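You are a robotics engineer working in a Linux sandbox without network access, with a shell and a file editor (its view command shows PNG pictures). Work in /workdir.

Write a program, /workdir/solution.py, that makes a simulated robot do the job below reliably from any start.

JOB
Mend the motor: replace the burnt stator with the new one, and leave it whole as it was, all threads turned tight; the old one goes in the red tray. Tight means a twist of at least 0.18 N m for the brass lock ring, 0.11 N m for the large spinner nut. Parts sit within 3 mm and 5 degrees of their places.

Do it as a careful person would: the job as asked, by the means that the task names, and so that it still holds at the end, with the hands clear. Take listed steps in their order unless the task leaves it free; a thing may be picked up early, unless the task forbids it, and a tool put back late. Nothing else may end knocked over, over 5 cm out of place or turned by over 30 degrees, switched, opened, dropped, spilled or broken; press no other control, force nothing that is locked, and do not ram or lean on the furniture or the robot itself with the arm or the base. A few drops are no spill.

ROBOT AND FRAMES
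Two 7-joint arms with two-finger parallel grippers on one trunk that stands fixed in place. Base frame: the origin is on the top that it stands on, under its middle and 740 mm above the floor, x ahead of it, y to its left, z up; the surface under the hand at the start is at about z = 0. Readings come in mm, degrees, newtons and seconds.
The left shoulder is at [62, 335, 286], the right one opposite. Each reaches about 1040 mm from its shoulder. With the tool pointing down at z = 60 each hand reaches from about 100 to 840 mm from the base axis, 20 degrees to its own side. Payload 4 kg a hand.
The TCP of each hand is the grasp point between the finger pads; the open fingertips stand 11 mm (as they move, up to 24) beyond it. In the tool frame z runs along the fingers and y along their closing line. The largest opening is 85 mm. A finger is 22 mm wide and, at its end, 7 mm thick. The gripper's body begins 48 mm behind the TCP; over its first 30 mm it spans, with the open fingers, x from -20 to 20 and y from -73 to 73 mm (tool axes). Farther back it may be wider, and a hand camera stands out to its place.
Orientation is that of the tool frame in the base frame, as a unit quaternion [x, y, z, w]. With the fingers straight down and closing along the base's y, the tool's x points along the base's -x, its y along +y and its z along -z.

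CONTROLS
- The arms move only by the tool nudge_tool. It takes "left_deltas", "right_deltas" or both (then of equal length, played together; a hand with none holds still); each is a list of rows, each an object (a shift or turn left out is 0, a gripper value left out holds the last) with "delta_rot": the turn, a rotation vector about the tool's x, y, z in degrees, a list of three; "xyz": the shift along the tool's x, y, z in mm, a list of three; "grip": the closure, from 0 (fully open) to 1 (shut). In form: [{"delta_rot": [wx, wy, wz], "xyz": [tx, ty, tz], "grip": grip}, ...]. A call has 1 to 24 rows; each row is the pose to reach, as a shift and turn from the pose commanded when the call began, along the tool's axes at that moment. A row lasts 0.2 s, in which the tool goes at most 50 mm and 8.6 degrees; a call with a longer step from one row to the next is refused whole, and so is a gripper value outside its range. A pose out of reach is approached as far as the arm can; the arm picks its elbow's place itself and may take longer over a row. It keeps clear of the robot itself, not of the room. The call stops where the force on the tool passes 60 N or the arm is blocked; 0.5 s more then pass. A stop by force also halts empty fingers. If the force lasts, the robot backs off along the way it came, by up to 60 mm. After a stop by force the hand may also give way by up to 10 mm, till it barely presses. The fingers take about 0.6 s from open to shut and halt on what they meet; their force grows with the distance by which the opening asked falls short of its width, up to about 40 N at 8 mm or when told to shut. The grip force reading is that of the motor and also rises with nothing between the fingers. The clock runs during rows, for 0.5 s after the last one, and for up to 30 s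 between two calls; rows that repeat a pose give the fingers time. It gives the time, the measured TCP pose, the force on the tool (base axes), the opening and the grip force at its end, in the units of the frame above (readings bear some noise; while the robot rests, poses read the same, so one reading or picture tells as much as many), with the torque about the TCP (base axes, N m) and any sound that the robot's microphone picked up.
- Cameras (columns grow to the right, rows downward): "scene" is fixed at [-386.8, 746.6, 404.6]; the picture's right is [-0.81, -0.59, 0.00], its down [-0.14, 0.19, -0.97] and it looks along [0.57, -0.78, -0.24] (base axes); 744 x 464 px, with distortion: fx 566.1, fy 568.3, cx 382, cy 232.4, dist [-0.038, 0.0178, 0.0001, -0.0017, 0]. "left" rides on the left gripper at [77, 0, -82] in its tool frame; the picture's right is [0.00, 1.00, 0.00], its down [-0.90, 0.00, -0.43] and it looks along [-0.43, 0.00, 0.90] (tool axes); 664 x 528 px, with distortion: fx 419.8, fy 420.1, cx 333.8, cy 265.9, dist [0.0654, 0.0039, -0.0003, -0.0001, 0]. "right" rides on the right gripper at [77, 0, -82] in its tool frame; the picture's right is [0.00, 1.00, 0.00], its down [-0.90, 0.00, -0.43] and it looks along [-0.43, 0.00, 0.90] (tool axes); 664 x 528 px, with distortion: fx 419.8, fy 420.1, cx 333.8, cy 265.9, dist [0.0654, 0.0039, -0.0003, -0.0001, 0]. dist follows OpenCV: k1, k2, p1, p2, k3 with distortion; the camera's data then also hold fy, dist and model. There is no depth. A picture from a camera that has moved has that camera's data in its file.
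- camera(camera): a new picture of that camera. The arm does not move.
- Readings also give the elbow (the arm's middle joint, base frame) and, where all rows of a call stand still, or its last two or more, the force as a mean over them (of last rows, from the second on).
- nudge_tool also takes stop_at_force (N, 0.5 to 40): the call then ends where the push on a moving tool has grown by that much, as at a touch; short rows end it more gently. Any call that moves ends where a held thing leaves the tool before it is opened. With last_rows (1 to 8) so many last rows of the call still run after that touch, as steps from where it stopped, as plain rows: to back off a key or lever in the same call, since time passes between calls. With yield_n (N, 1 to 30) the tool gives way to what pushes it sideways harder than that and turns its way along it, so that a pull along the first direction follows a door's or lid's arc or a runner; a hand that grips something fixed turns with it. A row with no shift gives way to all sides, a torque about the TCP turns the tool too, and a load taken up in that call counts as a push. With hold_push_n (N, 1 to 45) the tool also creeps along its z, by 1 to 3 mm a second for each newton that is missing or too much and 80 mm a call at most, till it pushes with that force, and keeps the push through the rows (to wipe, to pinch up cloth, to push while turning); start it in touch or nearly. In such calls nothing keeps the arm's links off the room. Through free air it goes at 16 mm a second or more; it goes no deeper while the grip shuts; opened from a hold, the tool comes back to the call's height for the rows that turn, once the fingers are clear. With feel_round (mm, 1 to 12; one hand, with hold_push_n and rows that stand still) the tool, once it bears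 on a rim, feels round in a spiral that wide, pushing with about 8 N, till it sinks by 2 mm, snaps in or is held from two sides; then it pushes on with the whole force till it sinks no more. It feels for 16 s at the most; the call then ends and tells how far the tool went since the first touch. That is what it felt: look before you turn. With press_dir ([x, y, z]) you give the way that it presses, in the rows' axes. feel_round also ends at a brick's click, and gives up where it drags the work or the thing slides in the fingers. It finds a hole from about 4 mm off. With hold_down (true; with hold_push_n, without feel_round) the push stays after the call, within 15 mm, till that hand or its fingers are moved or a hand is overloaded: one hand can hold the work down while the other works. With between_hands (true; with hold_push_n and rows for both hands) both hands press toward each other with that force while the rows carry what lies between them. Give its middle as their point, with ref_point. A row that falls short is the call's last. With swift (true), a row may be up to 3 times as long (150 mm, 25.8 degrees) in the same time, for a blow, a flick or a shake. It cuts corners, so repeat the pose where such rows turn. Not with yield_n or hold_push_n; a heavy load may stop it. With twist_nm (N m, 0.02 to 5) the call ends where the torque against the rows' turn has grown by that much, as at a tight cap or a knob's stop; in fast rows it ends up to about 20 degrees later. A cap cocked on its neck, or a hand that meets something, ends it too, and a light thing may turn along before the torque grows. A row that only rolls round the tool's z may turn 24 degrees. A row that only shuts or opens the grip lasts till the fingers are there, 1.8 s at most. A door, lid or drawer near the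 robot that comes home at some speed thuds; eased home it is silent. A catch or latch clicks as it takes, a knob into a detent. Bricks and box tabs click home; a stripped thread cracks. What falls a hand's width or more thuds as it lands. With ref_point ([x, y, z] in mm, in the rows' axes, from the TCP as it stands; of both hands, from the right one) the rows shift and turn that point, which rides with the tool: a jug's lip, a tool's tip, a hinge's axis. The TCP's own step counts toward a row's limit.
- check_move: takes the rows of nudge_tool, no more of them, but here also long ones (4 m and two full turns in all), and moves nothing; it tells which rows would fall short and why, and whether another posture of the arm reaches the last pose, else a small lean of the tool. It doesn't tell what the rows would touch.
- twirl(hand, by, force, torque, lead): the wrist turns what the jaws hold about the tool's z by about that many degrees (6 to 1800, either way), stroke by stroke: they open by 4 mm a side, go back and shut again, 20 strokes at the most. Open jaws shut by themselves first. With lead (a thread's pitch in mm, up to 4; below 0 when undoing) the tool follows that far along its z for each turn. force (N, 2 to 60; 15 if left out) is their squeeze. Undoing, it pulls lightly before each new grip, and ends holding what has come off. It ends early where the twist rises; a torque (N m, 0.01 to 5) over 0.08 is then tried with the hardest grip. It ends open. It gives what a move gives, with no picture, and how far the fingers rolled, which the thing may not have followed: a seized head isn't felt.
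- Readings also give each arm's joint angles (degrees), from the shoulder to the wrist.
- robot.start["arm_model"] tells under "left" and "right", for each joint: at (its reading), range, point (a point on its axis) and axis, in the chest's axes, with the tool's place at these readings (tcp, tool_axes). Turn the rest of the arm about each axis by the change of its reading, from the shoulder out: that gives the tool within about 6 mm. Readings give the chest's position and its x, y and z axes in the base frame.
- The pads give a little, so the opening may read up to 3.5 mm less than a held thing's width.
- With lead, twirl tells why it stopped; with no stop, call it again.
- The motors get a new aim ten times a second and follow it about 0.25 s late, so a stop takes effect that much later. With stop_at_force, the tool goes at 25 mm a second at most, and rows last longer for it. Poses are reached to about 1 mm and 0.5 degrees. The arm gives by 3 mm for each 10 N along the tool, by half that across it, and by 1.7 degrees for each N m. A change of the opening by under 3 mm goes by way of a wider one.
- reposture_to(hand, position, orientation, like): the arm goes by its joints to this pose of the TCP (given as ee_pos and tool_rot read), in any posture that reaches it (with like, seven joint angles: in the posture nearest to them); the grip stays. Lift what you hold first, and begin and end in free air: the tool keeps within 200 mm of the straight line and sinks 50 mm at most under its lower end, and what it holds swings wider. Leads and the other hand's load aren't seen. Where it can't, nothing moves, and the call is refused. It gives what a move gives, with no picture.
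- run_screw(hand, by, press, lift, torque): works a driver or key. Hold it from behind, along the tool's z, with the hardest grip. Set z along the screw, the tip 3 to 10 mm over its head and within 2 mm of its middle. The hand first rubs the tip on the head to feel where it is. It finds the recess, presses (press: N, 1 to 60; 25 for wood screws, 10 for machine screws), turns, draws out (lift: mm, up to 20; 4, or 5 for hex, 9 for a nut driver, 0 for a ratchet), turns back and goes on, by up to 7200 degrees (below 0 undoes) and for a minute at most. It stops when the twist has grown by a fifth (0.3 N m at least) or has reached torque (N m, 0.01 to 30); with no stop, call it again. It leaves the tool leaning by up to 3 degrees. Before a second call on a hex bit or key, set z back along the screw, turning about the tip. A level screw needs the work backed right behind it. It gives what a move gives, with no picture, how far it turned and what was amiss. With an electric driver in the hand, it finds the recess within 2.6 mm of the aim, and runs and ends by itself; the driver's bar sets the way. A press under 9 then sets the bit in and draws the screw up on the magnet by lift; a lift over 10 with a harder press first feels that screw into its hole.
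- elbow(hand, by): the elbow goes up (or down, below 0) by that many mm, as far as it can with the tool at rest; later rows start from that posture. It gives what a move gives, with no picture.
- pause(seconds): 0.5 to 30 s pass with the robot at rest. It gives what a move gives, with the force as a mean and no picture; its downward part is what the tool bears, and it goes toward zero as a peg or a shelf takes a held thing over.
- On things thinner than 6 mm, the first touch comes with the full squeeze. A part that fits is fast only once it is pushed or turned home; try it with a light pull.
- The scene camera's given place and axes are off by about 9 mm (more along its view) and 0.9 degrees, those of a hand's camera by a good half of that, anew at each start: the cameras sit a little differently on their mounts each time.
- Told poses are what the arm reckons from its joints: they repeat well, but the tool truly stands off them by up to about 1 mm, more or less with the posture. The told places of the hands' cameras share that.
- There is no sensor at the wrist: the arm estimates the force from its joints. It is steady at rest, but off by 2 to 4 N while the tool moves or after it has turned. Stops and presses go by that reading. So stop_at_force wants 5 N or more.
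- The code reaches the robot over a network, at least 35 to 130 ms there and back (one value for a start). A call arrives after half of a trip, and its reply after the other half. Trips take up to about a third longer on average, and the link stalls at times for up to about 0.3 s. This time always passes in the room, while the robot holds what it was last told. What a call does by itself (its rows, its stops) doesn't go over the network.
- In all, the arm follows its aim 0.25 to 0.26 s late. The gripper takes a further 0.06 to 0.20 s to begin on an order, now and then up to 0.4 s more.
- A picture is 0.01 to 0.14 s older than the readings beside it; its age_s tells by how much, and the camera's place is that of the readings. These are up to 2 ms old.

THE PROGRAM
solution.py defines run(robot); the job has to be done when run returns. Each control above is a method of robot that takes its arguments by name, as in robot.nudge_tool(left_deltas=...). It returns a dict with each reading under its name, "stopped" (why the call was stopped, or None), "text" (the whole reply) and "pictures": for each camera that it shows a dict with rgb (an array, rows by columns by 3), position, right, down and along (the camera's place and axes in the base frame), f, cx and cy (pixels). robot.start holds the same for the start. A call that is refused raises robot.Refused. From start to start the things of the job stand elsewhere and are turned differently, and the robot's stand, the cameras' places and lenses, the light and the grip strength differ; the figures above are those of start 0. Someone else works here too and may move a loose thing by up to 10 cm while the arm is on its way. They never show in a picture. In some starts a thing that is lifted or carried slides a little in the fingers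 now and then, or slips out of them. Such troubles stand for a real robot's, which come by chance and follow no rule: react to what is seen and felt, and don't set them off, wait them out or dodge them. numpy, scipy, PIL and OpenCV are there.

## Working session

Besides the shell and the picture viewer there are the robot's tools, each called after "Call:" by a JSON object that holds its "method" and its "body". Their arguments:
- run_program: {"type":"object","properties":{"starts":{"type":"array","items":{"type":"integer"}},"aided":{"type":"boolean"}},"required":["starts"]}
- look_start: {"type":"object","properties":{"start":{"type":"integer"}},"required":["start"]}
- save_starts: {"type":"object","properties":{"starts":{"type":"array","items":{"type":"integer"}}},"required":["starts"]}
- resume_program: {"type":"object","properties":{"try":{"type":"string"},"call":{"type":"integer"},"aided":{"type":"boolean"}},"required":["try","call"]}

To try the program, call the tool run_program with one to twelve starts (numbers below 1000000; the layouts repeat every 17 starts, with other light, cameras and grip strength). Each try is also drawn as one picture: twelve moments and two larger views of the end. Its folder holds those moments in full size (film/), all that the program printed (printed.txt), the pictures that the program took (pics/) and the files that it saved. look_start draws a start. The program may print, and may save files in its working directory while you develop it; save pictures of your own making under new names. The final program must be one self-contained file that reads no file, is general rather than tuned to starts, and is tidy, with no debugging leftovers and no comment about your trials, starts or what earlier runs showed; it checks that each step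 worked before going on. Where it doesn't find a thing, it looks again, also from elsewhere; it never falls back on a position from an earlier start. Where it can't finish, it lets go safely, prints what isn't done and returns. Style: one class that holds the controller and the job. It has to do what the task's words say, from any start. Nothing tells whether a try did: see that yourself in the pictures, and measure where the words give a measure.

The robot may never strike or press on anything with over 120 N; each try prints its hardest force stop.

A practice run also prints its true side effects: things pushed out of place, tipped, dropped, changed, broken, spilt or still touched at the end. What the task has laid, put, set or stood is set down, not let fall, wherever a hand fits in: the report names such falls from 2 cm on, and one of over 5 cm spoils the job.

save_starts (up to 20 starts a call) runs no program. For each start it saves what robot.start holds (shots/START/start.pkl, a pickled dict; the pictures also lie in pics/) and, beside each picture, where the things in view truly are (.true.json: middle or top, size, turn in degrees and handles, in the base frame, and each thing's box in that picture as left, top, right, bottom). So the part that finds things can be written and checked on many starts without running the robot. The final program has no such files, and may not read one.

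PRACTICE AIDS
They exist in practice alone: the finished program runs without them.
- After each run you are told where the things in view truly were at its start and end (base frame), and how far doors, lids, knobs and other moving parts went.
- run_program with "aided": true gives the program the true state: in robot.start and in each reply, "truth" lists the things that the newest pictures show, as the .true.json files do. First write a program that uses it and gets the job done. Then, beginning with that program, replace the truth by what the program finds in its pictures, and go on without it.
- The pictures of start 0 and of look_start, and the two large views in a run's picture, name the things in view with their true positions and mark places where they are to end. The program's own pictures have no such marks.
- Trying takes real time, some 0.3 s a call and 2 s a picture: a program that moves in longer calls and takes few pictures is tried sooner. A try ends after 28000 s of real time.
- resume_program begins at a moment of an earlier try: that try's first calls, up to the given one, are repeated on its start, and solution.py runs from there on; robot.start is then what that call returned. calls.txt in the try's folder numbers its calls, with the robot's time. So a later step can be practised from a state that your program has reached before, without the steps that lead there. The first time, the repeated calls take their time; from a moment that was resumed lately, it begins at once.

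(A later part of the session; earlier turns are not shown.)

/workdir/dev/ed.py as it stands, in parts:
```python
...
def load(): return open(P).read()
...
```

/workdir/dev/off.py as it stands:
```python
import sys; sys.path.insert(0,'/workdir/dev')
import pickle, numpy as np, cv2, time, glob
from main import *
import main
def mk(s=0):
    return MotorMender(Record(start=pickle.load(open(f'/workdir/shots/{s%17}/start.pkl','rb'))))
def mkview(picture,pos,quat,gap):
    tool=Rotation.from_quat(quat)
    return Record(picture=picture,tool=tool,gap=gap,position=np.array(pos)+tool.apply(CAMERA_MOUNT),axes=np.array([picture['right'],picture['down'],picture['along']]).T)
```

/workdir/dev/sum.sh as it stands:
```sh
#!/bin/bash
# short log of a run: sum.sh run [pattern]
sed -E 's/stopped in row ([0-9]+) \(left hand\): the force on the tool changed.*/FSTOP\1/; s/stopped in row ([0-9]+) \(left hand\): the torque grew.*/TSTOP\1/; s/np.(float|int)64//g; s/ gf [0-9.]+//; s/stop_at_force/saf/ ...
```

```bash
cd /workdir; sed -n 780,1135p dev/main.py
```

```text
        ends = start + np.pad(ways, ((0, 0), (0, 2))) * (self.gap / 2 + 0.7 * part.radius)
        way = np.argmax(self.slack(ends, self.body(), [part.name]))
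        self.move([start, ends[way]], step=5)
        part.foot, part.on_rim = part.foot + ways[way] * (part.radius + part.height / 2), False

    def plan_grip(self, part):
        """A pose and an opening for gripping a loose part; narrower and more askew where it lies in a corner."""
        for gap, step, offsets, margin in ((self.opening(part), 10, (0,), 4), (self.opening(part) - 6, 5, (0, -4, 4, -8, 8), 2)):
            headings, tilts = self.headings(part.foot, step), range(-40, 41, step)
            if part is self.rotor:
                headings, tilts = part.yaw + np.add.outer([-720, -360, 0, 360, 720], ROTOR_GRIPS).ravel(), (0, -10, 10)
            poses, body = self.grasp_poses(part, headings, tilts, offsets), self.hand_points(gap)
            if self.slack(poses, body, [part.name]).max() >= margin:
                break
        cost = 0.4 * np.abs(self.frame(poses).inv().apply(part.foot + UP * part.grip - poses[:, :3])[:, 0])
        if part is self.rotor:
            cost += 0.08 * np.abs(self.wrapped(poses[:, 3] - part.yaw - self.rotor_grip))
        return self.best_pose(poses, body, f'grip the {part.name}', [part.name], cost=cost), gap

    def find_close(self, part):
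        """Come over a loose part and look at it, following it if it has been moved; give the pose for gripping it."""
        for _ in range(6):
            pose, gap = self.plan_grip(part)
            self.set_gap(gap)
            view = self.look_from(pose + RAISE * LOOK_HEIGHT)
            planned, yaw = part.foot, part.yaw
            part.foot = self.spot(view, part, planned, 14)
            if part.foot is None:
                self.search(part, planned)
                continue
            if part is self.rotor:
                part.yaw = self.propeller_yaw(view) or yaw
            if self.span(part.foot - planned) < 3 and abs(part.yaw - yaw) < 10:
                return pose + np.r_[part.foot - planned, part.yaw - yaw, 0]
        raise RuntimeError(f'the {part.name} was not found from close by')

    def pick_loose(self, part):
        """Pick a part up from where it lies; tell whether it is held."""
        pose = self.find_close(part)
        held = self.reach_down(part, pose) and self.close_on(part)
        self.move(pose + RAISE * (CARRY_HEIGHT if held else LOOK_HEIGHT), step=8)
        return self.holding()

    def set_down(self, pose):
        """Lower the held part from over a pose until it rests, and let go; tell whether it is seen standing there."""
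        part = self.held
        foot = self.grounded(self.carried(part.foot, pose))
        self.feel(pose[2] - 1.5, 7)
        if not self.holding():
            return False
        self.let_go(foot)
        part.foot = self.spot(self.look(), part, part.foot, 14)
        return part.foot is not None

    def setting_pose(self, feet, cost, enough, swing, leans=(0,)):
        """The best pose for standing the held part on one of these places."""
        poses = self.carry_poses(feet, self.at[3] + np.arange(-swing, swing + 1, 30), leans)
        return self.best_pose(poses, self.body(self.opening(self.held)), f'set the {self.held.name} down',
                              enough=enough, cost=np.repeat(cost, len(poses) // len(feet)))

    def put_aside(self):
        """Stand the held part on a free piece of the bench near the motor, behind neither mast nor leaflet."""
        room = ndimage.distance_transform_edt(self.bare & (self.relief()[0] == 0))[::8, ::8] * MAP_CELL
        feet = self.cells[::8, ::8]
        away = self.span(feet - self.motor.centre)
        deep, wide, _ = np.moveaxis(self.local(self.leaflet, feet), -1, 0)
        behind = (feet[..., 0] < 20) | ((deep > 0) & (np.abs(wide) < LEAFLET_HALF_WIDTH + deep / 3))
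        in_reach = np.abs(self.span(feet - self.shoulders[self.hand]) - 480) < 215
        free = (room > self.held.radius + 12) & (away < 400) & in_reach & ~behind
        if not free.any():
            raise RuntimeError(f'there is no free place for the {self.held.name}')
        feet = feet[free]
        cost = 0.08 * away[free] - 0.15 * np.minimum(room[free], 60) - 0.12 * np.minimum(self.span(feet - [40, 0, 0]), 150)
        if self.held is self.rotor and not self.fresh.mounted:
            cost -= 0.15 * np.minimum(self.span(feet - self.fresh.foot), 130)
        if abs(self.grasp[4]) > 5:
            upright = self.carry_poses(feet, self.headings(self.at, 30), [-self.grasp[4]])
            cost -= np.minimum(self.slack(upright, self.hand_points(self.opening(self.held))).reshape(len(feet), -1).max(1), 20)
        pose = self.setting_pose(feet, cost, 28, 120)
        return self.travel(pose + RAISE * CARRY_HEIGHT) and self.set_down(pose)

    def put_in_tray(self):
        """Stand the held part in the red tray, following the tray if it has been moved."""
        for _ in range(3):
            feet = self.tray.centre + self.turned(self.patch(UP * TRAY_FLOOR, 18, 6).reshape(-1, 3), self.tray.yaw)
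            pose = self.setting_pose(feet, 0.1 * self.span(feet - self.tray.centre), 14, 180, (0, -6, -12, -18))
            if not self.travel(pose + RAISE * (TRAY_RIM + 12)):
                return False
            if self.tray_stands(self.look()):
                return self.set_down(pose)
            self.search_tray()
            if not self.holding():
                return False
        raise RuntimeError('the red tray was not seen from close by')

    # ---------------------------------------------------------------- work at the post

    def spin_plan(self, yaw, grips):
        """How to hold the rotor (heading less blade direction, one of grips) and how far to spin it on
        the post from a direction of the blades, so that they are free to rise."""
        spins = np.arange(-90, 91, 3)
        middle = len(spins) // 2
        seated = Record(**{**vars(self.rotor), 'foot': self.motor.centre + UP * self.rotor.seat})
        blades = np.array(list(product(np.linspace(-BLADE_LENGTH, BLADE_LENGTH, 41), (-8, 8), [BLADE_LEVEL - 5])))
        plans = []
        for grip in grips:
            heading = self.bearing(seated.foot) + self.wrapped(yaw + grip - self.bearing(seated.foot))
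            poses = self.grasp_poses(seated, heading + spins)
            load = self.frame(poses[middle]).inv().apply(self.turned(blades, yaw) + seated.foot - poses[middle, :3])
            spinning = np.minimum(self.slack(poses, self.hand_points(self.opening(self.rotor)), ['post']),
                                  2 * self.slack(poses, load, ['post', 'bracket']))
            rising = self.slack(poses, load, ['post'])
            for k, spin in enumerate(spins):
                room = min(rising[k], spinning[min(k, middle):max(k, middle) + 1].min(), 10)
                if room:
                    cost = 0.1 * abs(spin) + 0.05 * abs(self.wrapped(grip, 180)) + 0.01 * abs(heading - self.bearing(seated.foot))
                    plans.append((cost - room, grip, heading, spin))
        if not plans:
            raise RuntimeError('there is no room for the propeller over the motor')
        return min(plans)[1:]

    def stroke_range(self):
        """The two ends of the widest turn that the hand can make round the lock ring."""
        seated = Record(**{**vars(self.ring), 'foot': self.motor.centre + UP * self.ring.seat})
        poses = self.grasp_poses(seated, self.headings(seated.foot, 5))
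        slack = self.slack(poses, self.hand_points(self.opening(self.ring)), ['post'])
        strokes = [(min(slack[a:b + 1].min(), 10) + 0.4 * (b - a) - 0.02 * abs(a + b - len(poses)), a, b)
                   for a in range(len(poses)) for b in range(a + 4, min(a + 25, len(poses))) if slack[a:b + 1].all()]
        if not strokes:
            raise RuntimeError('there is no room to turn the lock ring')
        _, a, b = max(strokes)
        return poses[a], poses[b]

    def reach_to_post(self, part, pose):
        """Put the open fingers round a part on the post."""
        self.set_gap(self.opening(part))
        self.travel(pose + RAISE * (LOOK_HEIGHT if part is self.rotor else 45))
        if not self.reach_down(part, pose):
            raise RuntimeError(f'the fingers could not get round the {part.name}')

    def draw_off(self, force):
        """Lift the held part clear of the post; tell whether it came."""
        return self.holding() and self.feel(self.grasp[2] + POST_TOP + 6 - self.held.foot[2], force)

    def unscrew_ring(self):
        low, high = self.stroke_range()
        stroke = high[3] - low[3]
        self.reach_to_post(self.ring, low + RAISE * (self.ring.foot[2] - self.ring.seat))
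        free = self.ring.seat + THREAD_TURNS * THREAD_PITCH
        for _ in range(int(720 * THREAD_TURNS / stroke)):
            self.set_gap(0)
            if not self.grips(self.ring):
                break
            level = self.ring.foot[2] + THREAD_PITCH * stroke / 360
            self.ring.foot[2] = min(level, free)
            risen = RAISE * (self.ring.foot[2] - self.ring.seat)
            self.move(high + risen, swing=15)
            if level > free + 0.1 and self.close_on(self.ring):
                if self.draw_off(10) or not self.holding():
                    return
                self.held = None
            self.set_gap(self.opening(self.ring))
            self.move(low + risen, swing=20)
            self.trim()
        raise RuntimeError('the lock ring did not come off')

    def pick_mounted(self, part):
        """Take the topmost part off the post; tell whether it is held."""
        if part is self.ring:
            self.unscrew_ring()
            return self.holding()
        spin = 0
        if part is self.rotor:
            self.rotor_grip, heading, spin = self.spin_plan(part.yaw, ROTOR_GRIPS)
            pose = self.grasp_poses(part, [heading])[0]
        else:
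            pose = self.best_pose(self.grasp_poses(part, self.headings(part.foot, 5)),
                                  self.hand_points(self.opening(part)), f'grip the {part.name}', ['post'])
        self.reach_to_post(part, pose)
        if not self.close_on(part):
            raise RuntimeError(f'the {part.name} is not on the post')
        if spin and self.feel(pose[2] + 6, 25):
            self.move([pose + RAISE * 2, pose + RAISE * 2 + ROLL * spin], step=4, swing=4)
        if not self.draw_off(25) and self.holding():
            self.feel(pose[2], 8)
            self.let_go(part.foot)
            raise RuntimeError(f'the {part.name} is stuck on the post')
        return self.holding()

    def thread_on(self, pose, short):
        """Lower the held part over the post until so far short of a pose, trying round the aim where it bears on the post."""
        above = pose + RAISE * (POST_TOP + 4 - self.held.seat)
        for shift in [np.zeros(3), *self.turned([1.5, 0, 0], pose[3] + np.array([0, 180, 90, 270]))]:
            aim = above + np.r_[shift, 0, 0]
            self.move(aim)
            self.feel(pose[2] + short, 10)
            if not self.holding():
                return False
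            if self.reading('ee_pos')[2] < pose[2] + 4.5 or 'snap' in self.heard:
                return True
            self.move(aim, step=5)
        return False

    def snap_home(self, pose):
        """Spin the held rotor, which hangs just over its seat, to a pose and push it until it snaps in."""
        self.move(pose + RAISE * 2, swing=4)
        for depth in (5, 8, 11):
            self.move(pose - RAISE * depth, step=1.5)
            if 'snap' in self.heard:
                self.move(pose - RAISE)
                return
        self.let_go(self.motor.centre + UP * self.rotor.seat)
        raise RuntimeError('the rotor did not snap in')

    def twist_held(self, part, turn):
        """Tighten a gripped part by a few degrees and open; the wrist's torque then drops by the twist that it held."""
        self.move(self.at - turn * ROLL, swing=2)
        loaded = self.reading('torque')[2]
        self.set_gap(self.opening(part))
        return loaded - self.reading('torque')[2]

    def tighten_ring(self):
        """Screw the ring, which rests on the start of its thread, down until it has twice held the twist asked for."""
        low, high = self.stroke_range()
        thread, rolled, twists = 360 * THREAD_TURNS, 0.0, [0.0, 0.0]

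        def risen(angle):
            return RAISE * THREAD_PITCH * max(thread - angle, 0) / 360

        self.reach_to_post(self.ring, high + risen(0))
        while rolled < 2 * thread and len(twists) < 14 and twists[-2] < 1.25 * RING_TIGHT:
            self.set_gap(0)
            if not self.grips(self.ring):
                break
            heading = self.at[3]
            ahead = rolled + heading - low[3]
            ran_free = self.move([self.at - RAISE, low + risen(ahead) - RAISE], twist_nm=0.25,
                                 swing=15 if ahead < thread - 60 else 6)
            if self.at[3] > low[3] + 5 and not ran_free and rolled + heading - self.at[3] > thread - 150:
                twists = sorted([*twists, self.twist_held(self.ring, 8)])
            rolled += max(heading - self.at[3], 10)
            self.set_gap(self.opening(self.ring))
            back = high if self.at[3] < low[3] + 20 else np.r_[high[:3], self.at[3], 0]
            self.move(back + risen(rolled), swing=20)
            self.trim()
        self.move(self.at + RAISE * LOOK_HEIGHT, step=15)
        if twists[-2] < RING_TIGHT:
            raise RuntimeError('the lock ring did not get tight')
        print(f'The lock ring held {twists[-2]:.2f} N m.')

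    def tighten_nut(self):
        """Turn the spinner nut tight against the bell, which holds still once it has snapped in."""
        nut = self.part('spinner nut', 11, 23, grip=3, face=23)
        nut.foot = self.rotor.foot + UP * (self.rotor.height - nut.height)
        poses = self.grasp_poses(nut, self.rotor.yaw + NUT_FLATS + np.arange(-720, 721, 45))
        pose = self.best_pose(poses, self.hand_points(self.opening(nut)), 'grip the spinner nut', ['post'], enough=28)
        self.reach_to_post(nut, pose)
        twist = 1.4 * NUT_TIGHT
        for _ in range(12):
            self.reply = self.robot.twirl(hand=self.hand, by=30, force=30, torque=twist, lead=THREAD_PITCH)
            tight = 'torque asked' in (self.reply['stopped'] or '')
            self.sync()
            if tight:
                self.move(self.at + RAISE * LOOK_HEIGHT, step=15)
                print(f'The spinner nut held {twist:.2f} N m.')
                return
            self.move(pose)
        raise RuntimeError('the spinner nut did not get tight')

    def put_on_post(self):
        """Seat the held part on the post; tell whether it is seen to sit there.
        A part that is held awkwardly is put aside instead, to be gripped anew."""
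        part, spin = self.held, 0
        seat = self.motor.centre + UP * (part.seat + (THREAD_TURNS * THREAD_PITCH if part is self.ring else 0))
        headings = self.headings(seat, 5)
        if part is self.rotor:
            _, heading, spin = self.spin_plan(self.first_yaw, [self.grasp[3] - part.yaw])
            headings = [heading + spin]
        poses, body = self.carry_poses([seat], headings), self.body(self.opening(part))
        if abs(self.grasp[4]) > (25 if self.slack(poses, body, ['post']).any() else 3):
            self.put_aside()
            return False
        pose = self.best_pose(poses, body, f'fit the {part.name}', ['post'])
        if not self.travel(pose + RAISE * (POST_TOP + 8 - seat[2])):
            return False
        self.heard = ''
        if self.slid() or not self.thread_on(pose, 2 if part is self.rotor else -2):
            if self.holding():
                self.put_aside()
            return False
        if part is self.rotor:
            self.snap_home(self.carry_poses([seat], [pose[3] - spin])[0])
        self.let_go(seat)
        self.note_mounted(part)
        if self.spot(self.look(), part, seat, 3) is None:
            self.search(part, seat)
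        return part.mounted

    # ---------------------------------------------------------------- the job

    def transfer(self, part, put):
        """Pick a part up and put it somewhere, beginning again if it slips on the way."""
        for _ in range(8):
            if part.foot is None:
                self.search(part, self.at)
                if part is self.burnt and self.over(self.tray, part.foot, TRAY_HALF):
                    return
            pick = self.pick_mounted if part.mounted else self.pick_loose
            if not pick(part):
                continue
            if part.on_rim:
                self.put_aside()
            elif put():
                return
        raise RuntimeError(f'the {part.name} could not be brought to its place')

    def withdraw(self):
        """Set down whatever is held, and take the hand up and away from the work."""
        with suppress(RuntimeError, self.robot.Refused):
            if self.holding():
                self.put_aside()
        if self.holding():
            self.feel(self.fingertip(0), 7)
        if self.gap == 0:
            self.set_gap(min(float(self.reading('finger_gap')) + 14, FULL_GAP))
        self.move(self.at + RAISE * max(0, 260 - self.at[2]))

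    def run(self):
        steps = [('find the things', self.survey),
                 ('take the rotor off', self.transfer, self.rotor, self.put_aside),
                 ('take the lock ring off', self.transfer, self.ring, self.put_aside),
                 ('take the collar off', self.transfer, self.collar, self.put_aside),
                 ('put the burnt stator in the tray', self.transfer, self.burnt, self.put_in_tray),
                 ('fit the new stator', self.transfer, self.fresh, self.put_on_post),
                 ('fit the collar', self.transfer, self.collar, self.put_on_post),
                 ('fit the lock ring', self.transfer, self.ring, self.put_on_post),
                 ('tighten the lock ring', self.tighten_ring),
                 ('fit the rotor', self.transfer, self.rotor, self.put_on_post),
                 ('tighten the spinner nut', self.tighten_nut)]
        try:
            while steps:
                _, action, *arguments = steps[0]
                action(*arguments)
                steps.pop(0)
            print('The motor is mended.')
        except (RuntimeError, self.robot.Refused) as trouble:
            print(f'Stopped: {trouble}. Not done: {", ".join(step[0] for step in steps)}.')
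        self.withdraw()


def run(robot):
    MotorMender(robot).run()
```

```bash
cd /workdir; cat dev/wrap.py dev/e6.py dev/replay.py dev/seg.sh; ls runs/028_start56 runs/028_start54
```

```text
# ======== practice wrapper ========
import pickle, time, traceback
np.set_printoptions(precision=1, suppress=True, linewidth=250)
class Proxy:
    def __init__(s, r):
        s.r = r; s.start = dict(r.start); s.start.setdefault('arm_model', {'left': {'point': [[60., 330., 0]]}, 'right': {'point': [[60., -330., 0]]}}); s.Refused = r.Refused; s.n = 0; s.f = open('log.txt', 'w'); s.truth = {}; s.hand = 'left'; s.pics = 0
    def say(s, *a): print(*a, file=s.f, flush=True)
    def __getattr__(s, name):
        def call(**kw):
            s.n += 1
            o = getattr(s.r, name)(**kw)
            if name == 'camera':
                s.pics += 1
                t = o.get('truth') or []
                s.truth = {e['name']: e for e in (t['things'] if isinstance(t, dict) else t)}
                s.say(s.n, 'camera pic', s.pics - 1)
                return o
            if name == 'check_move': s.say(s.n, name, o['text'][:200]); return o
            h = s.hand = kw.get('hand') or ('right' if 'right_deltas' in kw else 'left' if 'left_deltas' in kw else s.hand)
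            extra = [ln[:170] for ln in o['text'].split('\n') if ln and not ln.startswith(('left_', 'right_', 'chest', 'clock', 'truth', 'left joints', 'right joints'))]
            ax = Rotation.from_quat(o[h + '_tool_rot']).as_matrix()
            s.say(s.n, name[:5], h[0], len(kw.get(h + '_deltas', [])), {k: v for k, v in kw.items() if 'deltas' not in k and k not in ('position', 'orientation', 'like', 'hand')} or '', 't', o['clock'], o[h + '_ee_pos'], 'az %.1f' % np.degrees(np.arctan2(ax[0, 1], -ax[1, 1])), 'F', o[h + '_contact_force'], 'Tz', o[h + '_torque'][2], 'gap', o[h + '_finger_gap'], 'gf', o[h + '_grip_force'], 'q', np.round(o[h + '_joint angles']).astype(int).tolist(), *extra)
            return o
        return call
TRUE = {'rotor': 'rotor bell', 'lock ring': 'brass lock ring', 'collar': 'white spacer collar'}
class Dev(MotorMender):
    def look(s):
        v = super().look(); v.index = s.robot.pics - 1; v.truth = s.robot.truth
        s.views.append(dict(vars(v), picture={k: x for k, x in v.picture.items() if k != 'rgb'}))
        return v
    def spot(s, view, part, foot, reach, *a, **k):
        r = super().spot(view, part, foot, reach, *a, **k)
        t = next((e for n, e in view.truth.items() if part.name in n and 'centre' in e), None)
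        s.robot.say('   SPOT', part.name, 'pic', view.index, 'exp', np.array(foot), 'reach', round(reach), 'd', None if r is None else (r - foot)[:2], 'true', t and (t['centre'], t['foot_top_z'][0], 'tilt', t['tilt'], 'yaw', t['yaw']))
        s.spots.append((view.index, part.name, np.array(foot), reach, r, t, s.held is part))
        return r
def _trace(name):
    def f(s, *a, **k):
        s.robot.say('>', name, *[getattr(x, 'name', getattr(x, '__name__', '')) for x in a])
        r = getattr(MotorMender, name)(s, *a, **k)
        if r is not None and not isinstance(r, Record): s.robot.say('<', name, r)
        return r
    setattr(Dev, name, f)
for _n in 'transfer pick_loose pick_mounted put_aside put_in_tray put_on_post search slid thread_on ring_twist tighten_ring spin_plan stroke_range calibrate propeller_yaw best_pose withdraw tray_stands search_tray snap_home twist_held tighten_nut tip_over'.split():
    if hasattr(MotorMender, _n): _trace(_n)
def run(robot):
    d = Dev(Proxy(robot)); d.views = []; d.spots = []; t = time.process_time()
    try: d.run()
    except Exception: print(traceback.format_exc()[-900:])
    print('calls', d.robot.n, 'pics', d.robot.pics, 'cpu %.0f' % (time.process_time() - t))
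    pickle.dump(dict(views=d.views, spots=d.spots, state={k: getattr(d, k, None) for k in ('mount_error', 'white', 'motor', 'leaflet', 'tray', 'first_yaw')}), open('log.pkl', 'wb'))

_transfer = MotorMender.transfer
def stand_up(s, part):
    s.robot.say('STAND', part.name)
    s.find_close(part)
    pose = s.best_pose(np.vstack([s.grasp_poses(part, s.headings(part.foot, 5), [t], [o]) for t, o in ((-45, 8), (45, -8))]), s.hand_points(s.opening(part)), 'x', [part.name])
    s.travel(pose + RAISE * 60)
    if not (s.reach_down(part, pose) and s.close_on(part)): s.move(s.at + 60 * RAISE); return
    s.move(s.at + 50 * RAISE)
    room = ndimage.distance_transform_edt(s.bare & (s.relief()[0] == 0))[::8, ::8] * MAP_CELL
    feet = s.cells[::8, ::8]; away = s.span(feet - part.foot); k = (room > 45) & (away < 200) & (feet[..., 0] > 40)
    pose = s.setting_pose(feet[k], 0.05 * away[k], 14, 60, [-2 * pose[4]])
    s.travel(pose + RAISE * 30); s.feel(pose[2] - 1, 7)
    s.let_go(s.grounded(s.carried(part.foot, pose))); part.foot = None
    s.robot.say('STOOD', part.name)
def transfer(s, part, put):
    if s.motor.centre[1] > -50 and put == s.put_on_post and part is not s.rotor:
        try: stand_up(s, part)
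        except RuntimeError as e:
            s.robot.say('FAILED', e)
            if s.held: s.put_aside()
    return _transfer(s, part, put)
MotorMender.transfer = transfer
from off import *
from kin import loadpic
np.set_printoptions(precision=1,suppress=True,linewidth=220)
def load_run(name):
    L=pickle.load(open(f'/workdir/runs/{name}/log.pkl','rb')); m=mk(int(name.split('start')[1]))
    for k,v in L['state'].items(): setattr(m,k,v)
    files=sorted(f for f in glob.glob(f'/workdir/runs/{name}/pics/*.png') if '/000_' not in f)
    def view(i):
        v=dict(L['views'][i]); v['picture']=dict(v['picture'],rgb=cv2.imread(files[i])[:,:,::-1].copy()); return Record(**v)
    return m,L,view
def part_of(m,n): return next(p for p in m.parts if p.name==n)
def crop(m,v,c,half=25,cell=.25,mark=None,r=None,text=''):
    im=m.colours(v,m.patch(c,half,cell))[0]; im=(255*np.clip(im/220,0,1)**.7).astype(np.uint8)[:,:,::-1].copy()
    if mark is not None:
        o=(mark-c)[:2]/cell+half/cell
        for a in np.arange(0,6.28,.3): cv2.circle(im,(int(o[1]+r/cell*np.cos(a)),int(o[0]+r/cell*np.sin(a))),1,(0,0,255),-1)
    cv2.putText(im,text,(2,12),0,.4,(0,255,255),1); return im
def sheet(ims,cols=6,out='/workdir/pics/a.png'):
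    ims=list(ims)+[ims[0]*0]*(-len(ims)%cols); cv2.imwrite(out,np.vstack([np.hstack(ims[i:i+cols]) for i in range(0,len(ims),cols)]))
#!/bin/bash
# seg.sh run from to
/workdir/dev/sum.sh $1 | awk -v a=$2 -v b=$3 '$1+0>=a{f=1} $1+0>b{exit} f' | grep -v '^> best' | sed -E 's/ Tz [-0-9.]+//; s/ t [0-9.]+//; s/nudge l //; s/ q \[[^]]*\]//' | cut -c1-${4:-170}
runs/028_start54:
calls.txt
film
film.png
log.pkl
log.txt
pics
printed.txt
solution.py

runs/028_start56:
calls.txt
film
film.png
log.pkl
log.txt
pics
printed.txt
solution.py
```

```bash
cd /workdir; grep -n -E "tip_over|SPOT lock|^> (transfer|search|put_|pick_)" runs/028_start56/log.txt | cut -c1-220; cat runs/028_start56/printed.txt; echo; grep -n -E "STAND|STOOD|FAILED" runs/028_start59/log.txt; tail -40 runs/028_start59/log.txt | cut -c1-260
```

```text
46:> transfer rotor f
47:> pick_mounted rotor
59:> put_aside
70:> transfer lock ring f
71:> pick_mounted lock ring
117:   SPOT lock ring pic 9 exp [159.9 -99.9  66. ] reach 8 d [-0.5  0.1] true ([160.0, -100.0, 70.0], 66.0, 'tilt', 0, 'yaw', 26.0)
120:> put_aside
128:   SPOT lock ring pic 10 exp [  54. -150.    0.] reach 14 d [-0.9  0.2] true ([54.0, -150.0, 5.0], 0.0, 'tilt', 0, 'yaw', -4.0)
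130:> transfer collar f
131:> pick_mounted collar
143:> put_aside
153:> transfer burnt stator f
154:> pick_mounted burnt stator
166:> put_in_tray
182:> transfer new stator f
183:> pick_loose new stator
198:> put_on_post
203:> search new stator 
213:> pick_loose new stator
227:> put_on_post
244:> transfer collar f
245:> pick_loose collar
259:> put_on_post
276:> transfer lock ring f
277:> pick_loose lock ring
283:   SPOT lock ring pic 27 exp [  53.1 -149.8    0. ] reach 14 d [0.  0.1] true ([54.0, -150.0, 5.0], 0.0, 'tilt', 0, 'yaw', -4.0)
288:   SPOT lock ring pic 28 exp [  53.1 -149.7    0. ] reach 8 d [-0.1  0.1] true ([54.0, -150.0, 5.0], 0.0, 'tilt', 0, 'yaw', -4.0)
291:> put_on_post
297:   SPOT lock ring pic 29 exp [ 159.9 -100.2   81.2] reach 10 d [0.1 0. ] true ([160.0, -100.0, 86.0], 81.0, 'tilt', 0, 'yaw', 10.0)
306:   SPOT lock ring pic 30 exp [159.9 -99.9  66. ] reach 3 d [-0.3  0. ] true ([160.0, -100.0, 70.0], 66.0, 'tilt', 0, 'yaw', 10.0)
386:> transfer rotor f
387:> pick_loose rotor
403:> put_on_post
The lock ring held 0.37 N m.
The spinner nut held 0.15 N m.
The motor is mended.
calls 269 pics 35 cpu 29

182:STAND new stator
106 nudge l 7  t 216.9 [358.2, 400.9, 67.6] az -73.2 F [1.3, -0.7, -1.5] Tz 0.0 gap 38.8 gf 38.1 q [-21, 26, -9, 130, 10, 24, 76]
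107 camera pic 14
> tray_stands 
< tray_stands True
108 nudge l 18 {'stop_at_force': 7} t 221.2 [358.7, 400.7, 28.3] az -73.2 F [-1.1, 0.0, 3.4] Tz 0.23 gap 38.8 gf 38.7 q [-18, 33, -6, 132, 12, 16, 75]
109 nudge l 1  t 222.7 [358.7, 400.6, 28.3] az -73.2 F [-0.8, 0.2, -0.1] Tz 0.16 gap 54.0 gf 0.0 q [-18, 33, -6, 132, 12, 16, 74]
110 nudge l 7  t 224.7 [358.5, 400.8, 111.8] az -73.2 F [-0.7, 0.3, -0.6] Tz -0.32 gap 54.0 gf 0.1 q [-24, 20, -13, 128, 8, 34, 79]
111 camera pic 15
   SPOT burnt stator pic 15 exp [358.4 401.4   4. ] reach 14 d [ 0.1 -0.9] true ([359.0, 401.0, 13.0], 4.0, 'tilt', 0, 'yaw', -90.0)
< put_in_tray True
> transfer new stator f
STAND new stator
> best_pose    
< best_pose [ 119.3 -229.8   24.4   16.1    0. ]
112 nudge l 5  t 227.2 [322.1, 305.5, 111.6] az -59.7 F [-0.5, -0.4, 0.8] Tz 0.14 gap 54.0 gf 0.2 q [-5, 15, -12, 135, 6, 30, 48]
113 nudge l 10  t 229.9 [237.4, 82.8, 111.9] az -28.1 F [-0.8, 0.7, 1.9] Tz 0.0 gap 54.0 gf 0.1 q [48, 19, -8, 128, 5, 33, -32]
114 nudge l 10  t 232.5 [154.6, -137.7, 111.7] az 3.2 F [-1.1, 0.8, 1.6] Tz 0.06 gap 54.0 gf 0.1 q [79, 35, 0, 97, 0, 48, -82]
115 nudge l 5  t 234.1 [119.3, -230.6, 109.1] az 16.2 F [-2.0, 1.0, 1.7] Tz -0.01 gap 54.0 gf 0.1 q [86, 45, 4, 77, -3, 59, -98]
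116 camera pic 16
   SPOT new stator pic 16 exp [ 119.3 -229.8    0. ] reach 14 d [ 0.2 -0.6] true ([119.0, -231.0, 9.0], 0.0, 'tilt', 0, 'yaw', -96.0)
> best_pose    
< best_pose [ 118.4 -220.2   25.6  -83.9   45. ]
117 nudge l 17  t 241.0 [118.7, -220.5, 85.3] az -84.0 F [-2.5, -1.5, -0.8] Tz 0.21 gap 54.0 gf 0.0 q [49, 54, -51, 127, 142, 48, -123]
118 elbow l 0 {'by': 300} t 243.3 [118.5, -220.6, 85.4] az -84.0 F [-2.5, -0.7, 0.3] Tz 0.27 gap 54.0 gf 0.0 q [72, 41, -16, 128, 167, 34, -162] left hand out of reach, approached as far as the arm can: row 1
119 nudge l 4  t 244.8 [118.6, -220.9, 46.6] az -84.0 F [-2.5, -1.3, -0.4] Tz 0.3 gap 54.0 gf 0.1 q [66, 50, -24, 127, 162, 42, -152]
120 nudge l 10 {'stop_at_force': 12} t 247.4 [118.7, -220.7, 25.6] az -84.0 F [-0.8, -0.7, -0.2] Tz 0.04 gap 54.0 gf 0.0 q [60, 56, -33, 127, 158, 48, -142]
121 nudge l 1  t 248.8 [118.6, -220.7, 25.7] az -84.0 F [-0.5, -0.6, -0.5] Tz -0.03 gap 0.0 gf 31.5 q [60, 56, -33, 127, 158, 48, -142]
122 nudge l 1  t 250.2 [118.6, -220.7, 25.6] az -84.0 F [-0.4, -0.5, -0.4] Tz 0.0 gap 54.0 gf 0.0 q [60, 56, -33, 127, 158, 48, -142]
123 nudge l 4  t 251.7 [119.0, -220.1, 85.8] az -84.0 F [0.6, -0.7, -0.8] Tz -0.38 gap 54.0 gf 0.1 q [59, 46, -34, 127, 152, 39, -140]
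> pick_loose new stator
> best_pose    
< best_pose [ 119.5 -230.3   24.4   16.1    0. ]
124 nudge l 18  t 257.0 [130.8, -221.8, 102.9] az -8.1 F [0.4, 1.1, 1.2] Tz -0.12 gap 54.0 gf 0.1 q [84, 44, -14, 83, 31, 56, -103] left hand out of reach, approached as far as the arm can: row 14 (row 14: the arm would meet the robot's body; short by 4.0 mm a
125 nudge l 3  t 258.0 [131.2, -221.3, 121.6] az -8.1 F [1.3, 2.2, 1.1] Tz -0.3 gap 54.0 gf 0.0 q [83, 43, -14, 82, 30, 58, -102] left hand out of reach, approached as far as the arm can: row 2 (row 2: the arm would meet the other arm; short by 11.0 mm and 0.0
126 nudge l 6  t 259.1 [131.0, -221.3, 121.2] az -8.1 F [1.1, 2.1, 1.4] Tz -0.25 gap 54.0 gf 0.0 q [83, 43, -14, 82, 30, 58, -102] left hand out of reach, approached as far as the arm can: row 1 (row 1: the arm would meet the robot's body; short by 4.0 mm and 
127 nudge l 3  t 259.9 [131.0, -221.3, 121.4] az -8.1 F [1.2, 2.2, 1.7] Tz -0.29 gap 54.0 gf 0.0 q [83, 43, -14, 82, 30, 58, -102] left hand out of reach, approached as far as the arm can: row 1 (row 1: the arm would meet the other arm; short by 15.0 mm and 0.
128 nudge l 6  t 261.0 [131.0, -221.3, 121.3] az -8.1 F [1.1, 1.9, 1.5] Tz -0.28 gap 54.0 gf 0.2 q [83, 43, -14, 82, 30, 58, -102] left hand out of reach, approached as far as the arm can: row 1 (row 1: the arm would meet the robot's body; short by 4.0 mm and 
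129 nudge l 3  t 261.9 [131.0, -221.3, 121.4] az -8.1 F [1.2, 1.8, 1.7] Tz -0.29 gap 54.0 gf 0.1 q [83, 43, -14, 82, 30, 58, -102] left hand out of reach, approached as far as the arm can: row 1 (row 1: the arm would meet the other arm; short by 15.0 mm and 0.
> withdraw
130 nudge l 7  t 262.7 [131.0, -221.3, 121.3] az -8.1 F [1.1, 1.7, 1.6] Tz -0.29 gap 54.0 gf 0.1 q [83, 43, -14, 82, 30, 58, -102] left hand out of reach, approached as far as the arm can: row 1 (row 1: the arm would meet the other arm; short by 23.0 mm and 0.
```

```bash
cd /workdir; grep -n -E "STAND|STOOD|FAILED|SPOT new" runs/028_start54/log.txt | cut -c1-200; grep -n -E "SPOT lock" runs/027_start56/log.txt | cut -c1-200; grep -h -o -E "SPOT [a-z ]+ pic.*'tilt', [1-9][0-9]+" runs/*/log.txt | awk '{print $2,$3,$NF}' | sort | uniq -c; grep -l -E "'tilt', [1-9][0-9]+" runs/*/log.txt
```

```text
43:   SPOT new stator pic 3 exp [183.2 -72.7   0. ] reach 282 d None true ([148.0, -181.0, 9.0], 0.0, 'tilt', 0, 'yaw', 175.0)
44:   SPOT new stator pic 2 exp [ 159.4 -153.4    0. ] reach 399 d [-11.  -27.7] true ([148.0, -181.0, 9.0], 0.0, 'tilt', 0, 'yaw', 175.0)
45:   SPOT new stator pic 2 exp [ 148.4 -181.1    0. ] reach 10 d [-0.1  0.1] true ([148.0, -181.0, 9.0], 0.0, 'tilt', 0, 'yaw', 175.0)
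182:STAND new stator
189:   SPOT new stator pic 16 exp [ 148.3 -181.    -0. ] reach 14 d [-0.1 -0.5] true ([148.0, -181.0, 9.0], 0.0, 'tilt', 0, 'yaw', 175.0)
197:   SPOT new stator pic 17 exp [ 148.2 -181.5    0. ] reach 8 d [0.  0.3] true ([148.0, -181.0, 9.0], 0.0, 'tilt', 0, 'yaw', 175.0)
205:STOOD new stator
215:   SPOT new stator pic 18 exp [ 121.1 -242.8    0. ] reach 251 d None true ([92.0, -157.0, 19.0], -5.0, 'tilt', 90, 'yaw', -140.0)
220:   SPOT new stator pic 19 exp [ 179.  -162.6    0. ] reach 251 d None true ([92.0, -157.0, 19.0], -5.0, 'tilt', 90, 'yaw', -140.0)
226:   SPOT new stator pic 20 exp [  27.7 -189.5    0. ] reach 311 d None true ([92.0, -157.0, 19.0], -5.0, 'tilt', 90, 'yaw', -140.0)
229:   SPOT new stator pic 21 exp [ 160.1 -152.8    0. ] reach 399 d None true ([92.0, -157.0, 19.0], -5.0, 'tilt', 90, 'yaw', -140.0)
233:   SPOT new stator pic 22 exp [289.7  57.9   0. ] reach 400 d None true ([92.0, -157.0, 19.0], -5.0, 'tilt', 90, 'yaw', -140.0)
237:   SPOT new stator pic 23 exp [358.6 328.8   0. ] reach 400 d None true ([92.0, -157.0, 19.0], -5.0, 'tilt', 90, 'yaw', -140.0)
240:   SPOT new stator pic 24 exp [406.  375.2   0. ] reach 401 d None true ([92.0, -157.0, 19.0], -5.0, 'tilt', 90, 'yaw', -140.0)
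244:   SPOT new stator pic 25 exp [352.2  59.1   0. ] reach 399 d None true ([92.0, -157.0, 19.0], -5.0, 'tilt', 90, 'yaw', -140.0)
248:   SPOT new stator pic 26 exp [165.8 -53.9   0. ] reach 399 d None true ([92.0, -157.0, 19.0], -5.0, 'tilt', 90, 'yaw', -140.0)
251:   SPOT new stator pic 27 exp [ 353.5 -200.2    0. ] reach 399 d None true ([92.0, -157.0, 19.0], -5.0, 'tilt', 90, 'yaw', -140.0)
116:   SPOT lock ring pic 9 exp [159.9 -99.9  66. ] reach 8 d [-0.3  0.1] true ([160.0, -100.0, 70.0], 66.0, 'tilt', 0, 'yaw', 25.0)
131:   SPOT lock ring pic 10 exp [ 100.8 -211.3    0. ] reach 253 d [21.4 90. ] true ([121.0, -124.0, 22.0], 5.0, 'tilt', 90, 'yaw', -22.0)
132:   SPOT lock ring pic 10 exp [ 122.1 -121.2   10. ] reach 10 d [-0.7 -3.5] true ([121.0, -124.0, 22.0], 5.0, 'tilt', 90, 'yaw', -22.0)
139:   SPOT lock ring pic 11 exp [ 121.5 -124.8   10. ] reach 14 d [3.8 5.6] true ([121.0, -124.0, 22.0], 5.0, 'tilt', 90, 'yaw', -22.0)
144:   SPOT lock ring pic 12 exp [ 125.3 -119.2   10. ] reach 14 d [-3.9 -0. ] true ([121.0, -124.0, 22.0], 5.0, 'tilt', 90, 'yaw', -22.0)
149:   SPOT lock ring pic 13 exp [ 121.4 -119.2   10. ] reach 14 d [-0.9  1.7] true ([121.0, -124.0, 22.0], 5.0, 'tilt', 90, 'yaw', -22.0)
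161:   SPOT lock ring pic 14 exp [ 120.5 -117.5   10. ] reach 14 d [-2.2  0.5] true ([118.0, -118.0, 22.0], 5.0, 'tilt', 90, 'yaw', 28.0)
173:   SPOT lock ring pic 15 exp [ 118.3 -117.    10. ] reach 14 d [ 0.2 -1.8] true ([118.0, -117.0, 22.0], 5.0, 'tilt', 90, 'yaw', 28.0)
185:   SPOT lock ring pic 16 exp [ 118.4 -118.8   10. ] reach 14 d [0.3 1.9] true ([118.0, -119.0, 22.0], 5.0, 'tilt', 90, 'yaw', 27.0)
197:   SPOT lock ring pic 17 exp [ 118.7 -116.9   10. ] reach 14 d [-1.4  0.1] true ([118.0, -117.0, 22.0], 5.0, 'tilt', 90, 'yaw', 27.0)
209:   SPOT lock ring pic 18 exp [ 117.3 -116.9   10. ] reach 14 d [ 1.2 -1.4] true ([117.0, -117.0, 22.0], 5.0, 'tilt', 90, 'yaw', 27.0)
221:   SPOT lock ring pic 19 exp [ 118.6 -118.3   10. ] reach 14 d [-0.7  0.7] true ([118.0, -118.0, 22.0], 5.0, 'tilt', 90, 'yaw', 27.0)
     11 lock ring 90
      7 new stator 180
     10 new stator 90
      9 rotor pic 113
     13 rotor pic 90
runs/016_start9/log.txt
runs/027_start56/log.txt
runs/028_start54/log.txt
runs/028_start56/log.txt
```

```bash
cd /workdir; for r in runs/02[3-8]_*; do n=$(grep -c '^> search ' $r/log.txt); if [ $n -gt 0 ]; then echo "$r: $(grep -B3 '^> search ' $r/log.txt | grep -E '^> search|gap 0.0|None' | cut -c1-110 | tr '\n' '|')"; fi; done
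```

```text
runs/024_start21:    SPOT collar pic 23 exp [ 230.5 -116.5    0. ] reach 14 d None true ([177.0, -149.0, 3.0], 0.0, 'tilt', 0, '|> search collar |
runs/024_start22: 121 nudge l 4  t 236.4 [215.0, -269.0, 46.4] az -75.6 F [-0.9, 1.5, 0.6] Tz -0.07 gap 0.0 gf 28.0 q [70, 57, -|> search new stator |
runs/024_start31: 92 nudge l 14  t 189.2 [60.0, -151.7, 46.8] az -129.8 F [-1.1, -0.8, -1.2] Tz -0.04 gap 0.0 gf 31.7 q [60, 54,|> search collar |151 nudge l 9  t 295.7 [159.5, -199.0, 107.1] az -78.6 F [0.0, 0.2, -1.7] Tz -0.06 gap 0.0 gf 31.4 q [86, 42, |> search collar |
runs/024_start35:    SPOT collar pic 24 exp [182.6  89.1   0. ] reach 14 d None true ([269.0, 68.0, 3.0], 0.0, 'tilt', 0, 'yaw',|> search collar |
runs/024_start40: 145 nudge l 10  t 248.9 [109.4, -142.8, 48.8] az -18.4 F [0.5, -1.5, -1.2] Tz -0.2 gap 0.0 gf 28.9 q [62, 48, |> search new stator |
runs/026_start46: > search rotor |
runs/027_start52: 106 nudge l 17  t 206.6 [266.6, 130.2, 68.7] az -122.8 F [-1.2, -1.8, 0.2] Tz -0.13 gap 0.0 gf 29.1 q [16, 29,|> search burnt stator |
runs/027_start53:    SPOT collar pic 21 exp [ 134.2 -230.     0. ] reach 14 d None true ([229.0, -218.0, 3.0], 0.0, 'tilt', 0, '|> search collar |
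runs/027_start55:    SPOT lock ring pic 25 exp [ 165.9 -118.4   -0. ] reach 14 d None true ([254.0, -77.0, 5.0], 0.0, 'tilt', 0,|> search lock ring |
runs/027_start56: 79 nudge l 10  t 167.8 [95.0, -134.2, 62.9] az -26.4 F [-0.1, 0.7, 1.4] Tz -0.08 gap 0.0 gf 25.0 q [85, 39, 0,|> search lock ring |
runs/028_start54: > search new stator |
runs/028_start56: 122 nudge l 13  t 244.3 [160.1, -99.4, 105.1] az -76.9 F [-0.5, -0.9, 0.6] Tz -0.02 gap 0.0 gf 26.6 q [73, 32,|> search new stator |
```

```bash
cd /workdir; sed -n 182,244p runs/028_start56/log.txt | grep -v best_pose | sed -E 's/ q \[[^]]*\]//; s/nudge l //' | cut -c1-230; echo; grep -n -B12 -A12 '^> search rotor' runs/026_start46/log.txt | grep -v best_pose | sed -E 's/ q \[[^]]*\]//; s/nudge l //' | cut -c1-200
```

```text
> transfer new stator f
> pick_loose new stator
113 5  t 226.4 [384.1, 164.1, 115.6] az -103.5 F [-1.1, -0.9, -0.6] Tz -0.16 gap 54.0 gf 0.1
114 12  t 229.4 [288.0, -100.3, 111.9] az -89.7 F [-0.9, -0.2, -0.5] Tz 0.05 gap 54.0 gf 0.1
115 8  t 231.6 [212.4, -267.6, 109.6] az -75.8 F [-2.3, -0.6, 0.1] Tz -0.22 gap 54.0 gf 0.1
116 camera pic 16
   SPOT new stator pic 16 exp [ 213.8 -267.5   -0. ] reach 14 d [ 0.  -0.3] true ([214.0, -268.0, 9.0], 0.0, 'tilt', 0, 'yaw', 24.0)
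117 6  t 233.6 [213.7, -267.6, 45.4] az -75.8 F [-1.7, -0.7, -1.3] Tz -0.23 gap 54.0 gf 0.1
118 10 {'stop_at_force': 12} t 236.2 [213.7, -267.4, 24.5] az -75.8 F [-0.9, 0.0, 1.1] Tz 0.24 gap 54.0 gf 0.1
119 1  t 238.1 [213.8, -267.3, 24.5] az -75.8 F [0.4, -0.1, 1.2] Tz 0.18 gap 39.1 gf 36.8
120 camera pic 17
   SPOT new stator pic 17 exp [ 213.9 -267.8    0. ] reach 8 d [-0.3  0.5] true ([214.0, -268.0, 9.0], 0.0, 'tilt', 0, 'yaw', 24.0)
121 4  t 239.7 [213.6, -267.4, 46.3] az -75.8 F [0.0, -0.2, 0.5] Tz 0.28 gap 39.1 gf 36.6
< pick_loose True
> put_on_post
122 13  t 244.3 [160.1, -99.4, 105.1] az -76.9 F [-0.5, -0.9, 0.6] Tz -0.02 gap 0.0 gf 26.6 stopped in row 13 (left hand): the held thing left the tool; the commanded pose is now the measured one
< put_on_post False
> search new stator 
123 3  t 245.5 [159.6, -99.1, 150.0] az -76.9 F [0.9, -0.5, 0.8] Tz 0.29 gap 0.0 gf 26.6
124 1  t 246.9 [159.5, -99.1, 150.2] az -76.9 F [0.7, 0.7, 1.2] Tz 0.3 gap 84.8 gf 0.0
125 3  t 248.4 [160.5, -99.4, 200.5] az -76.9 F [0.4, -0.2, 0.2] Tz 0.18 gap 84.8 gf 0.0
126 camera pic 18
   SPOT new stator pic 18 exp [159.9 -99.9  39. ] reach 3 d None true ([238.0, -124.0, 9.0], 0.0, 'tilt', 180, 'yaw', 160.0)
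   SPOT new stator pic 18 exp [ 178.1 -174.4    0. ] reach 252 d [59.2 50.3] true ([238.0, -124.0, 9.0], 0.0, 'tilt', 180, 'yaw', 160.0)
   SPOT new stator pic 18 exp [ 237.4 -124.1    0. ] reach 10 d [ 0. -0.] true ([238.0, -124.0, 9.0], 0.0, 'tilt', 180, 'yaw', 160.0)
> pick_loose new stator
127 1  t 251.1 [160.4, -99.2, 200.0] az -76.9 F [0.4, 0.8, -0.3] Tz 0.17 gap 48.0 gf 0.0
128 13  t 254.6 [232.0, -126.2, 111.9] az -153.8 F [3.2, 0.5, 2.0] Tz 0.17 gap 48.0 gf 0.0
129 camera pic 19
   SPOT new stator pic 19 exp [ 237.4 -124.1    0. ] reach 14 d [-0.1  0.2] true ([238.0, -124.0, 9.0], 0.0, 'tilt', 180, 'yaw', 160.0)
130 6  t 256.6 [232.1, -126.5, 47.6] az -153.6 F [2.6, 0.3, 2.9] Tz 0.22 gap 48.0 gf 0.1
131 10 {'stop_at_force': 12} t 259.2 [231.4, -126.4, 26.2] az -153.6 F [-0.3, -0.7, -1.9] Tz 0.18 gap 48.0 gf 0.0
132 1  t 260.9 [231.7, -126.4, 26.6] az -153.6 F [-1.4, -0.4, -0.4] Tz 0.12 gap 38.9 gf 36.3
133 camera pic 20
   SPOT new stator pic 20 exp [ 237.3 -123.9    0. ] reach 8 d [-0.3  0.4] true ([238.0, -123.0, 9.0], 0.0, 'tilt', 180, 'yaw', 160.0)
134 4  t 262.5 [232.5, -126.4, 48.5] az -153.7 F [-0.1, -0.3, -2.3] Tz 0.03 gap 38.9 gf 36.4
< pick_loose True
> put_on_post
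135 16  t 266.7 [160.9, -106.4, 107.6] az -76.8 F [-0.4, -0.3, -2.3] Tz -0.14 gap 38.9 gf 36.1
> slid
136 camera pic 21
   SPOT new stator pic 21 exp [ 159.3 -100.7   81. ] reach 10 d [-0.   0.3] true ([160.0, -100.0, 90.0], 81.0, 'tilt', 180, 'yaw', -123.0)
< slid False
> thread_on  
137 2  t 267.9 [161.0, -106.1, 103.8] az -77.0 F [-1.5, -1.0, -1.7] Tz 0.02 gap 38.9 gf 36.8
138 18 {'stop_at_force': 10} t 272.1 [161.2, -105.8, 65.6] az -77.0 F [0.5, 1.6, 2.7] Tz -0.1 gap 38.9 gf 37.3
< thread_on True
139 1  t 273.1 [161.3, -105.9, 63.3] az -77.0 F [-2.1, -0.3, -0.8] Tz -0.24 gap 54.0 gf 0.0
140 7  t 275.1 [161.1, -105.8, 148.8] az -77.0 F [0.2, -0.1, -0.5] Tz -0.05 gap 54.0 gf 0.1
141 camera pic 22
   SPOT new stator pic 22 exp [159.9 -99.9  39. ] reach 3 d [-0.1 -0.3] true ([160.0, -100.0, 48.0], 39.0, 'tilt', 180, 'yaw', -123.0)
< put_on_post True
> transfer collar f

342-   SPOT rotor pic 28 exp [277.7  -5.2  -0. ] reach 14 d [ 0.4 -1. ] true ([278.0, -5.0, 34.0], 0.0, 'tilt', 0, 'yaw', -90.0)
343-> propeller_yaw 
344-< propeller_yaw -75.92981771715748
345-212 6  t 390.2 [277.6, -6.3, 66.4] az -76.4 F [-0.3, -1.3, 2.7] Tz -0.24 gap 63.2 gf 0.1
346-213 10 {'stop_at_force': 12} t 392.8 [278.0, -7.3, 45.7] az -76.4 F [-0.2, 1.0, -0.1] Tz 0.03 gap 63.2 gf 0.1
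347-214 1  t 394.4 [278.1, -7.3, 45.7] az -76.4 F [-0.2, 0.3, -0.7] Tz 0.07 gap 48.0 gf 38.0
348-215 camera pic 29
349-   SPOT rotor pic 29 exp [278.   -6.2  -0. ] reach 8 d [-1.   0.9] true ([278.0, -6.0, 34.0], 0.0, 'tilt', 0, 'yaw', -90.0)
350-216 4  t 396.5 [278.0, -6.5, 67.5] az -76.4 F [0.1, 1.0, -0.8] Tz 0.13 gap 22.4 gf 37.7
351-217 18 {'stop_at_force': 7} t 397.7 [278.0, -6.5, 67.5] az -76.4 F [0.0, -0.3, 0.6] Tz -0.02 gap 22.4 gf 38.1 stopped in row 3 (left hand): the force on the tool changed by as much as was asked; t
352-218 1  t 398.8 [277.9, -6.5, 67.4] az -76.4 F [0.2, -0.5, 0.1] Tz -0.04 gap 63.7 gf 0.0
353-< pick_loose False
354:> search rotor 
355-219 5  t 400.4 [278.0, -7.0, 149.9] az -76.4 F [-0.3, 0.9, -2.4] Tz -0.08 gap 63.7 gf 0.1
356-220 1  t 401.4 [278.1, -6.5, 149.6] az -76.4 F [0.3, 1.0, -2.6] Tz -0.04 gap 85.1 gf 0.0
359-221 5  t 403.4 [277.7, -6.7, 199.6] az -57.2 F [1.2, 2.1, -4.2] Tz 0.04 gap 85.1 gf 0.0
360-222 elbow l 0 {'by': 300} t 405.1 [278.0, -6.7, 199.6] az -57.2 F [-0.3, -0.7, -0.8] Tz -0.04 gap 85.1 gf 0.1 left hand out of reach, approached as far as the arm can: row 1
361-223 camera pic 30
362-   SPOT rotor pic 30 exp [319.4 -71.3   0. ] reach 251 d [-41.7  66.1] true ([278.0, -5.0, 34.0], 0.0, 'tilt', 0, 'yaw', -88.0)
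363-   SPOT rotor pic 30 exp [277.7  -5.2   0. ] reach 10 d [-0.   0.2] true ([278.0, -5.0, 34.0], 0.0, 'tilt', 0, 'yaw', -88.0)
364-> propeller_yaw 
365-< propeller_yaw -73.92981771715748
366-> pick_loose rotor
```

```bash
cd /workdir; ls shots/0 shots/0/pics; python3 -c "
import json
d=json.load(open('shots/0/pics/000_scene.true.json'))
for e in (d['things'] if isinstance(d,dict) else d): print(e)
if isinstance(d,dict): print({k:v for k,v in d.items() if k!='things'})
" | cut -c1-420
```

```text
shots/0:
pics
start.pkl

shots/0/pics:
000_left.json
000_left.png
000_left.true.json
000_right.json
000_right.png
000_right.true.json
000_scene.json
000_scene.png
000_scene.true.json
{'name': 'long propeller', 'centre': [160.0, -100.0, 86.0], 'size': [200.0, 19.0, 9.0], 'yaw': -75.0, 'tilt': 0, 'foot_top_z': [81.0, 90.0], 'box': [387, 254, 425, 284]}
{'name': 'blue washer', 'centre': [160.0, -100.0, 93.0], 'size': [23.0, 23.0, 6.0], 'yaw': -90.0, 'tilt': 0, 'foot_top_z': [90.0, 96.0], 'box': [401, 263, 414, 268]}
{'name': 'rotor bell', 'centre': [160.0, -100.0, 71.0], 'size': [49.0, 49.0, 67.0], 'yaw': -90.0, 'tilt': 0, 'foot_top_z': [37.0, 104.0], 'box': [394, 268, 420, 297]}
{'name': 'large spinner nut', 'centre': [160.0, -100.0, 108.0], 'size': [22.0, 22.0, 23.0], 'yaw': -90.0, 'tilt': 0, 'foot_top_z': [96.0, 119.0], 'box': [401, 251, 414, 264]}
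{'name': 'scrap', 'top': [395.0, 269.0, 4.0], 'size': [124.0, 94.0], 'yaw': 138.0}
{'name': 'leaflet', 'centre': [382.0, -109.0, 133.0], 'size': [420.0, 193.0, 265.0], 'yaw': -82.0, 'tilt': 0, 'foot_top_z': [0.0, 265.0], 'box': [220, 154, 402, 322]}
{'name': 'red tray', 'centre': [395.0, 269.0, 14.0], 'size': [130.0, 100.0, 28.0], 'yaw': 138.0, 'tilt': 0, 'foot_top_z': [0.0, 28.0], 'box': [124, 315, 200, 367]}
{'time_s': 0.0}
```

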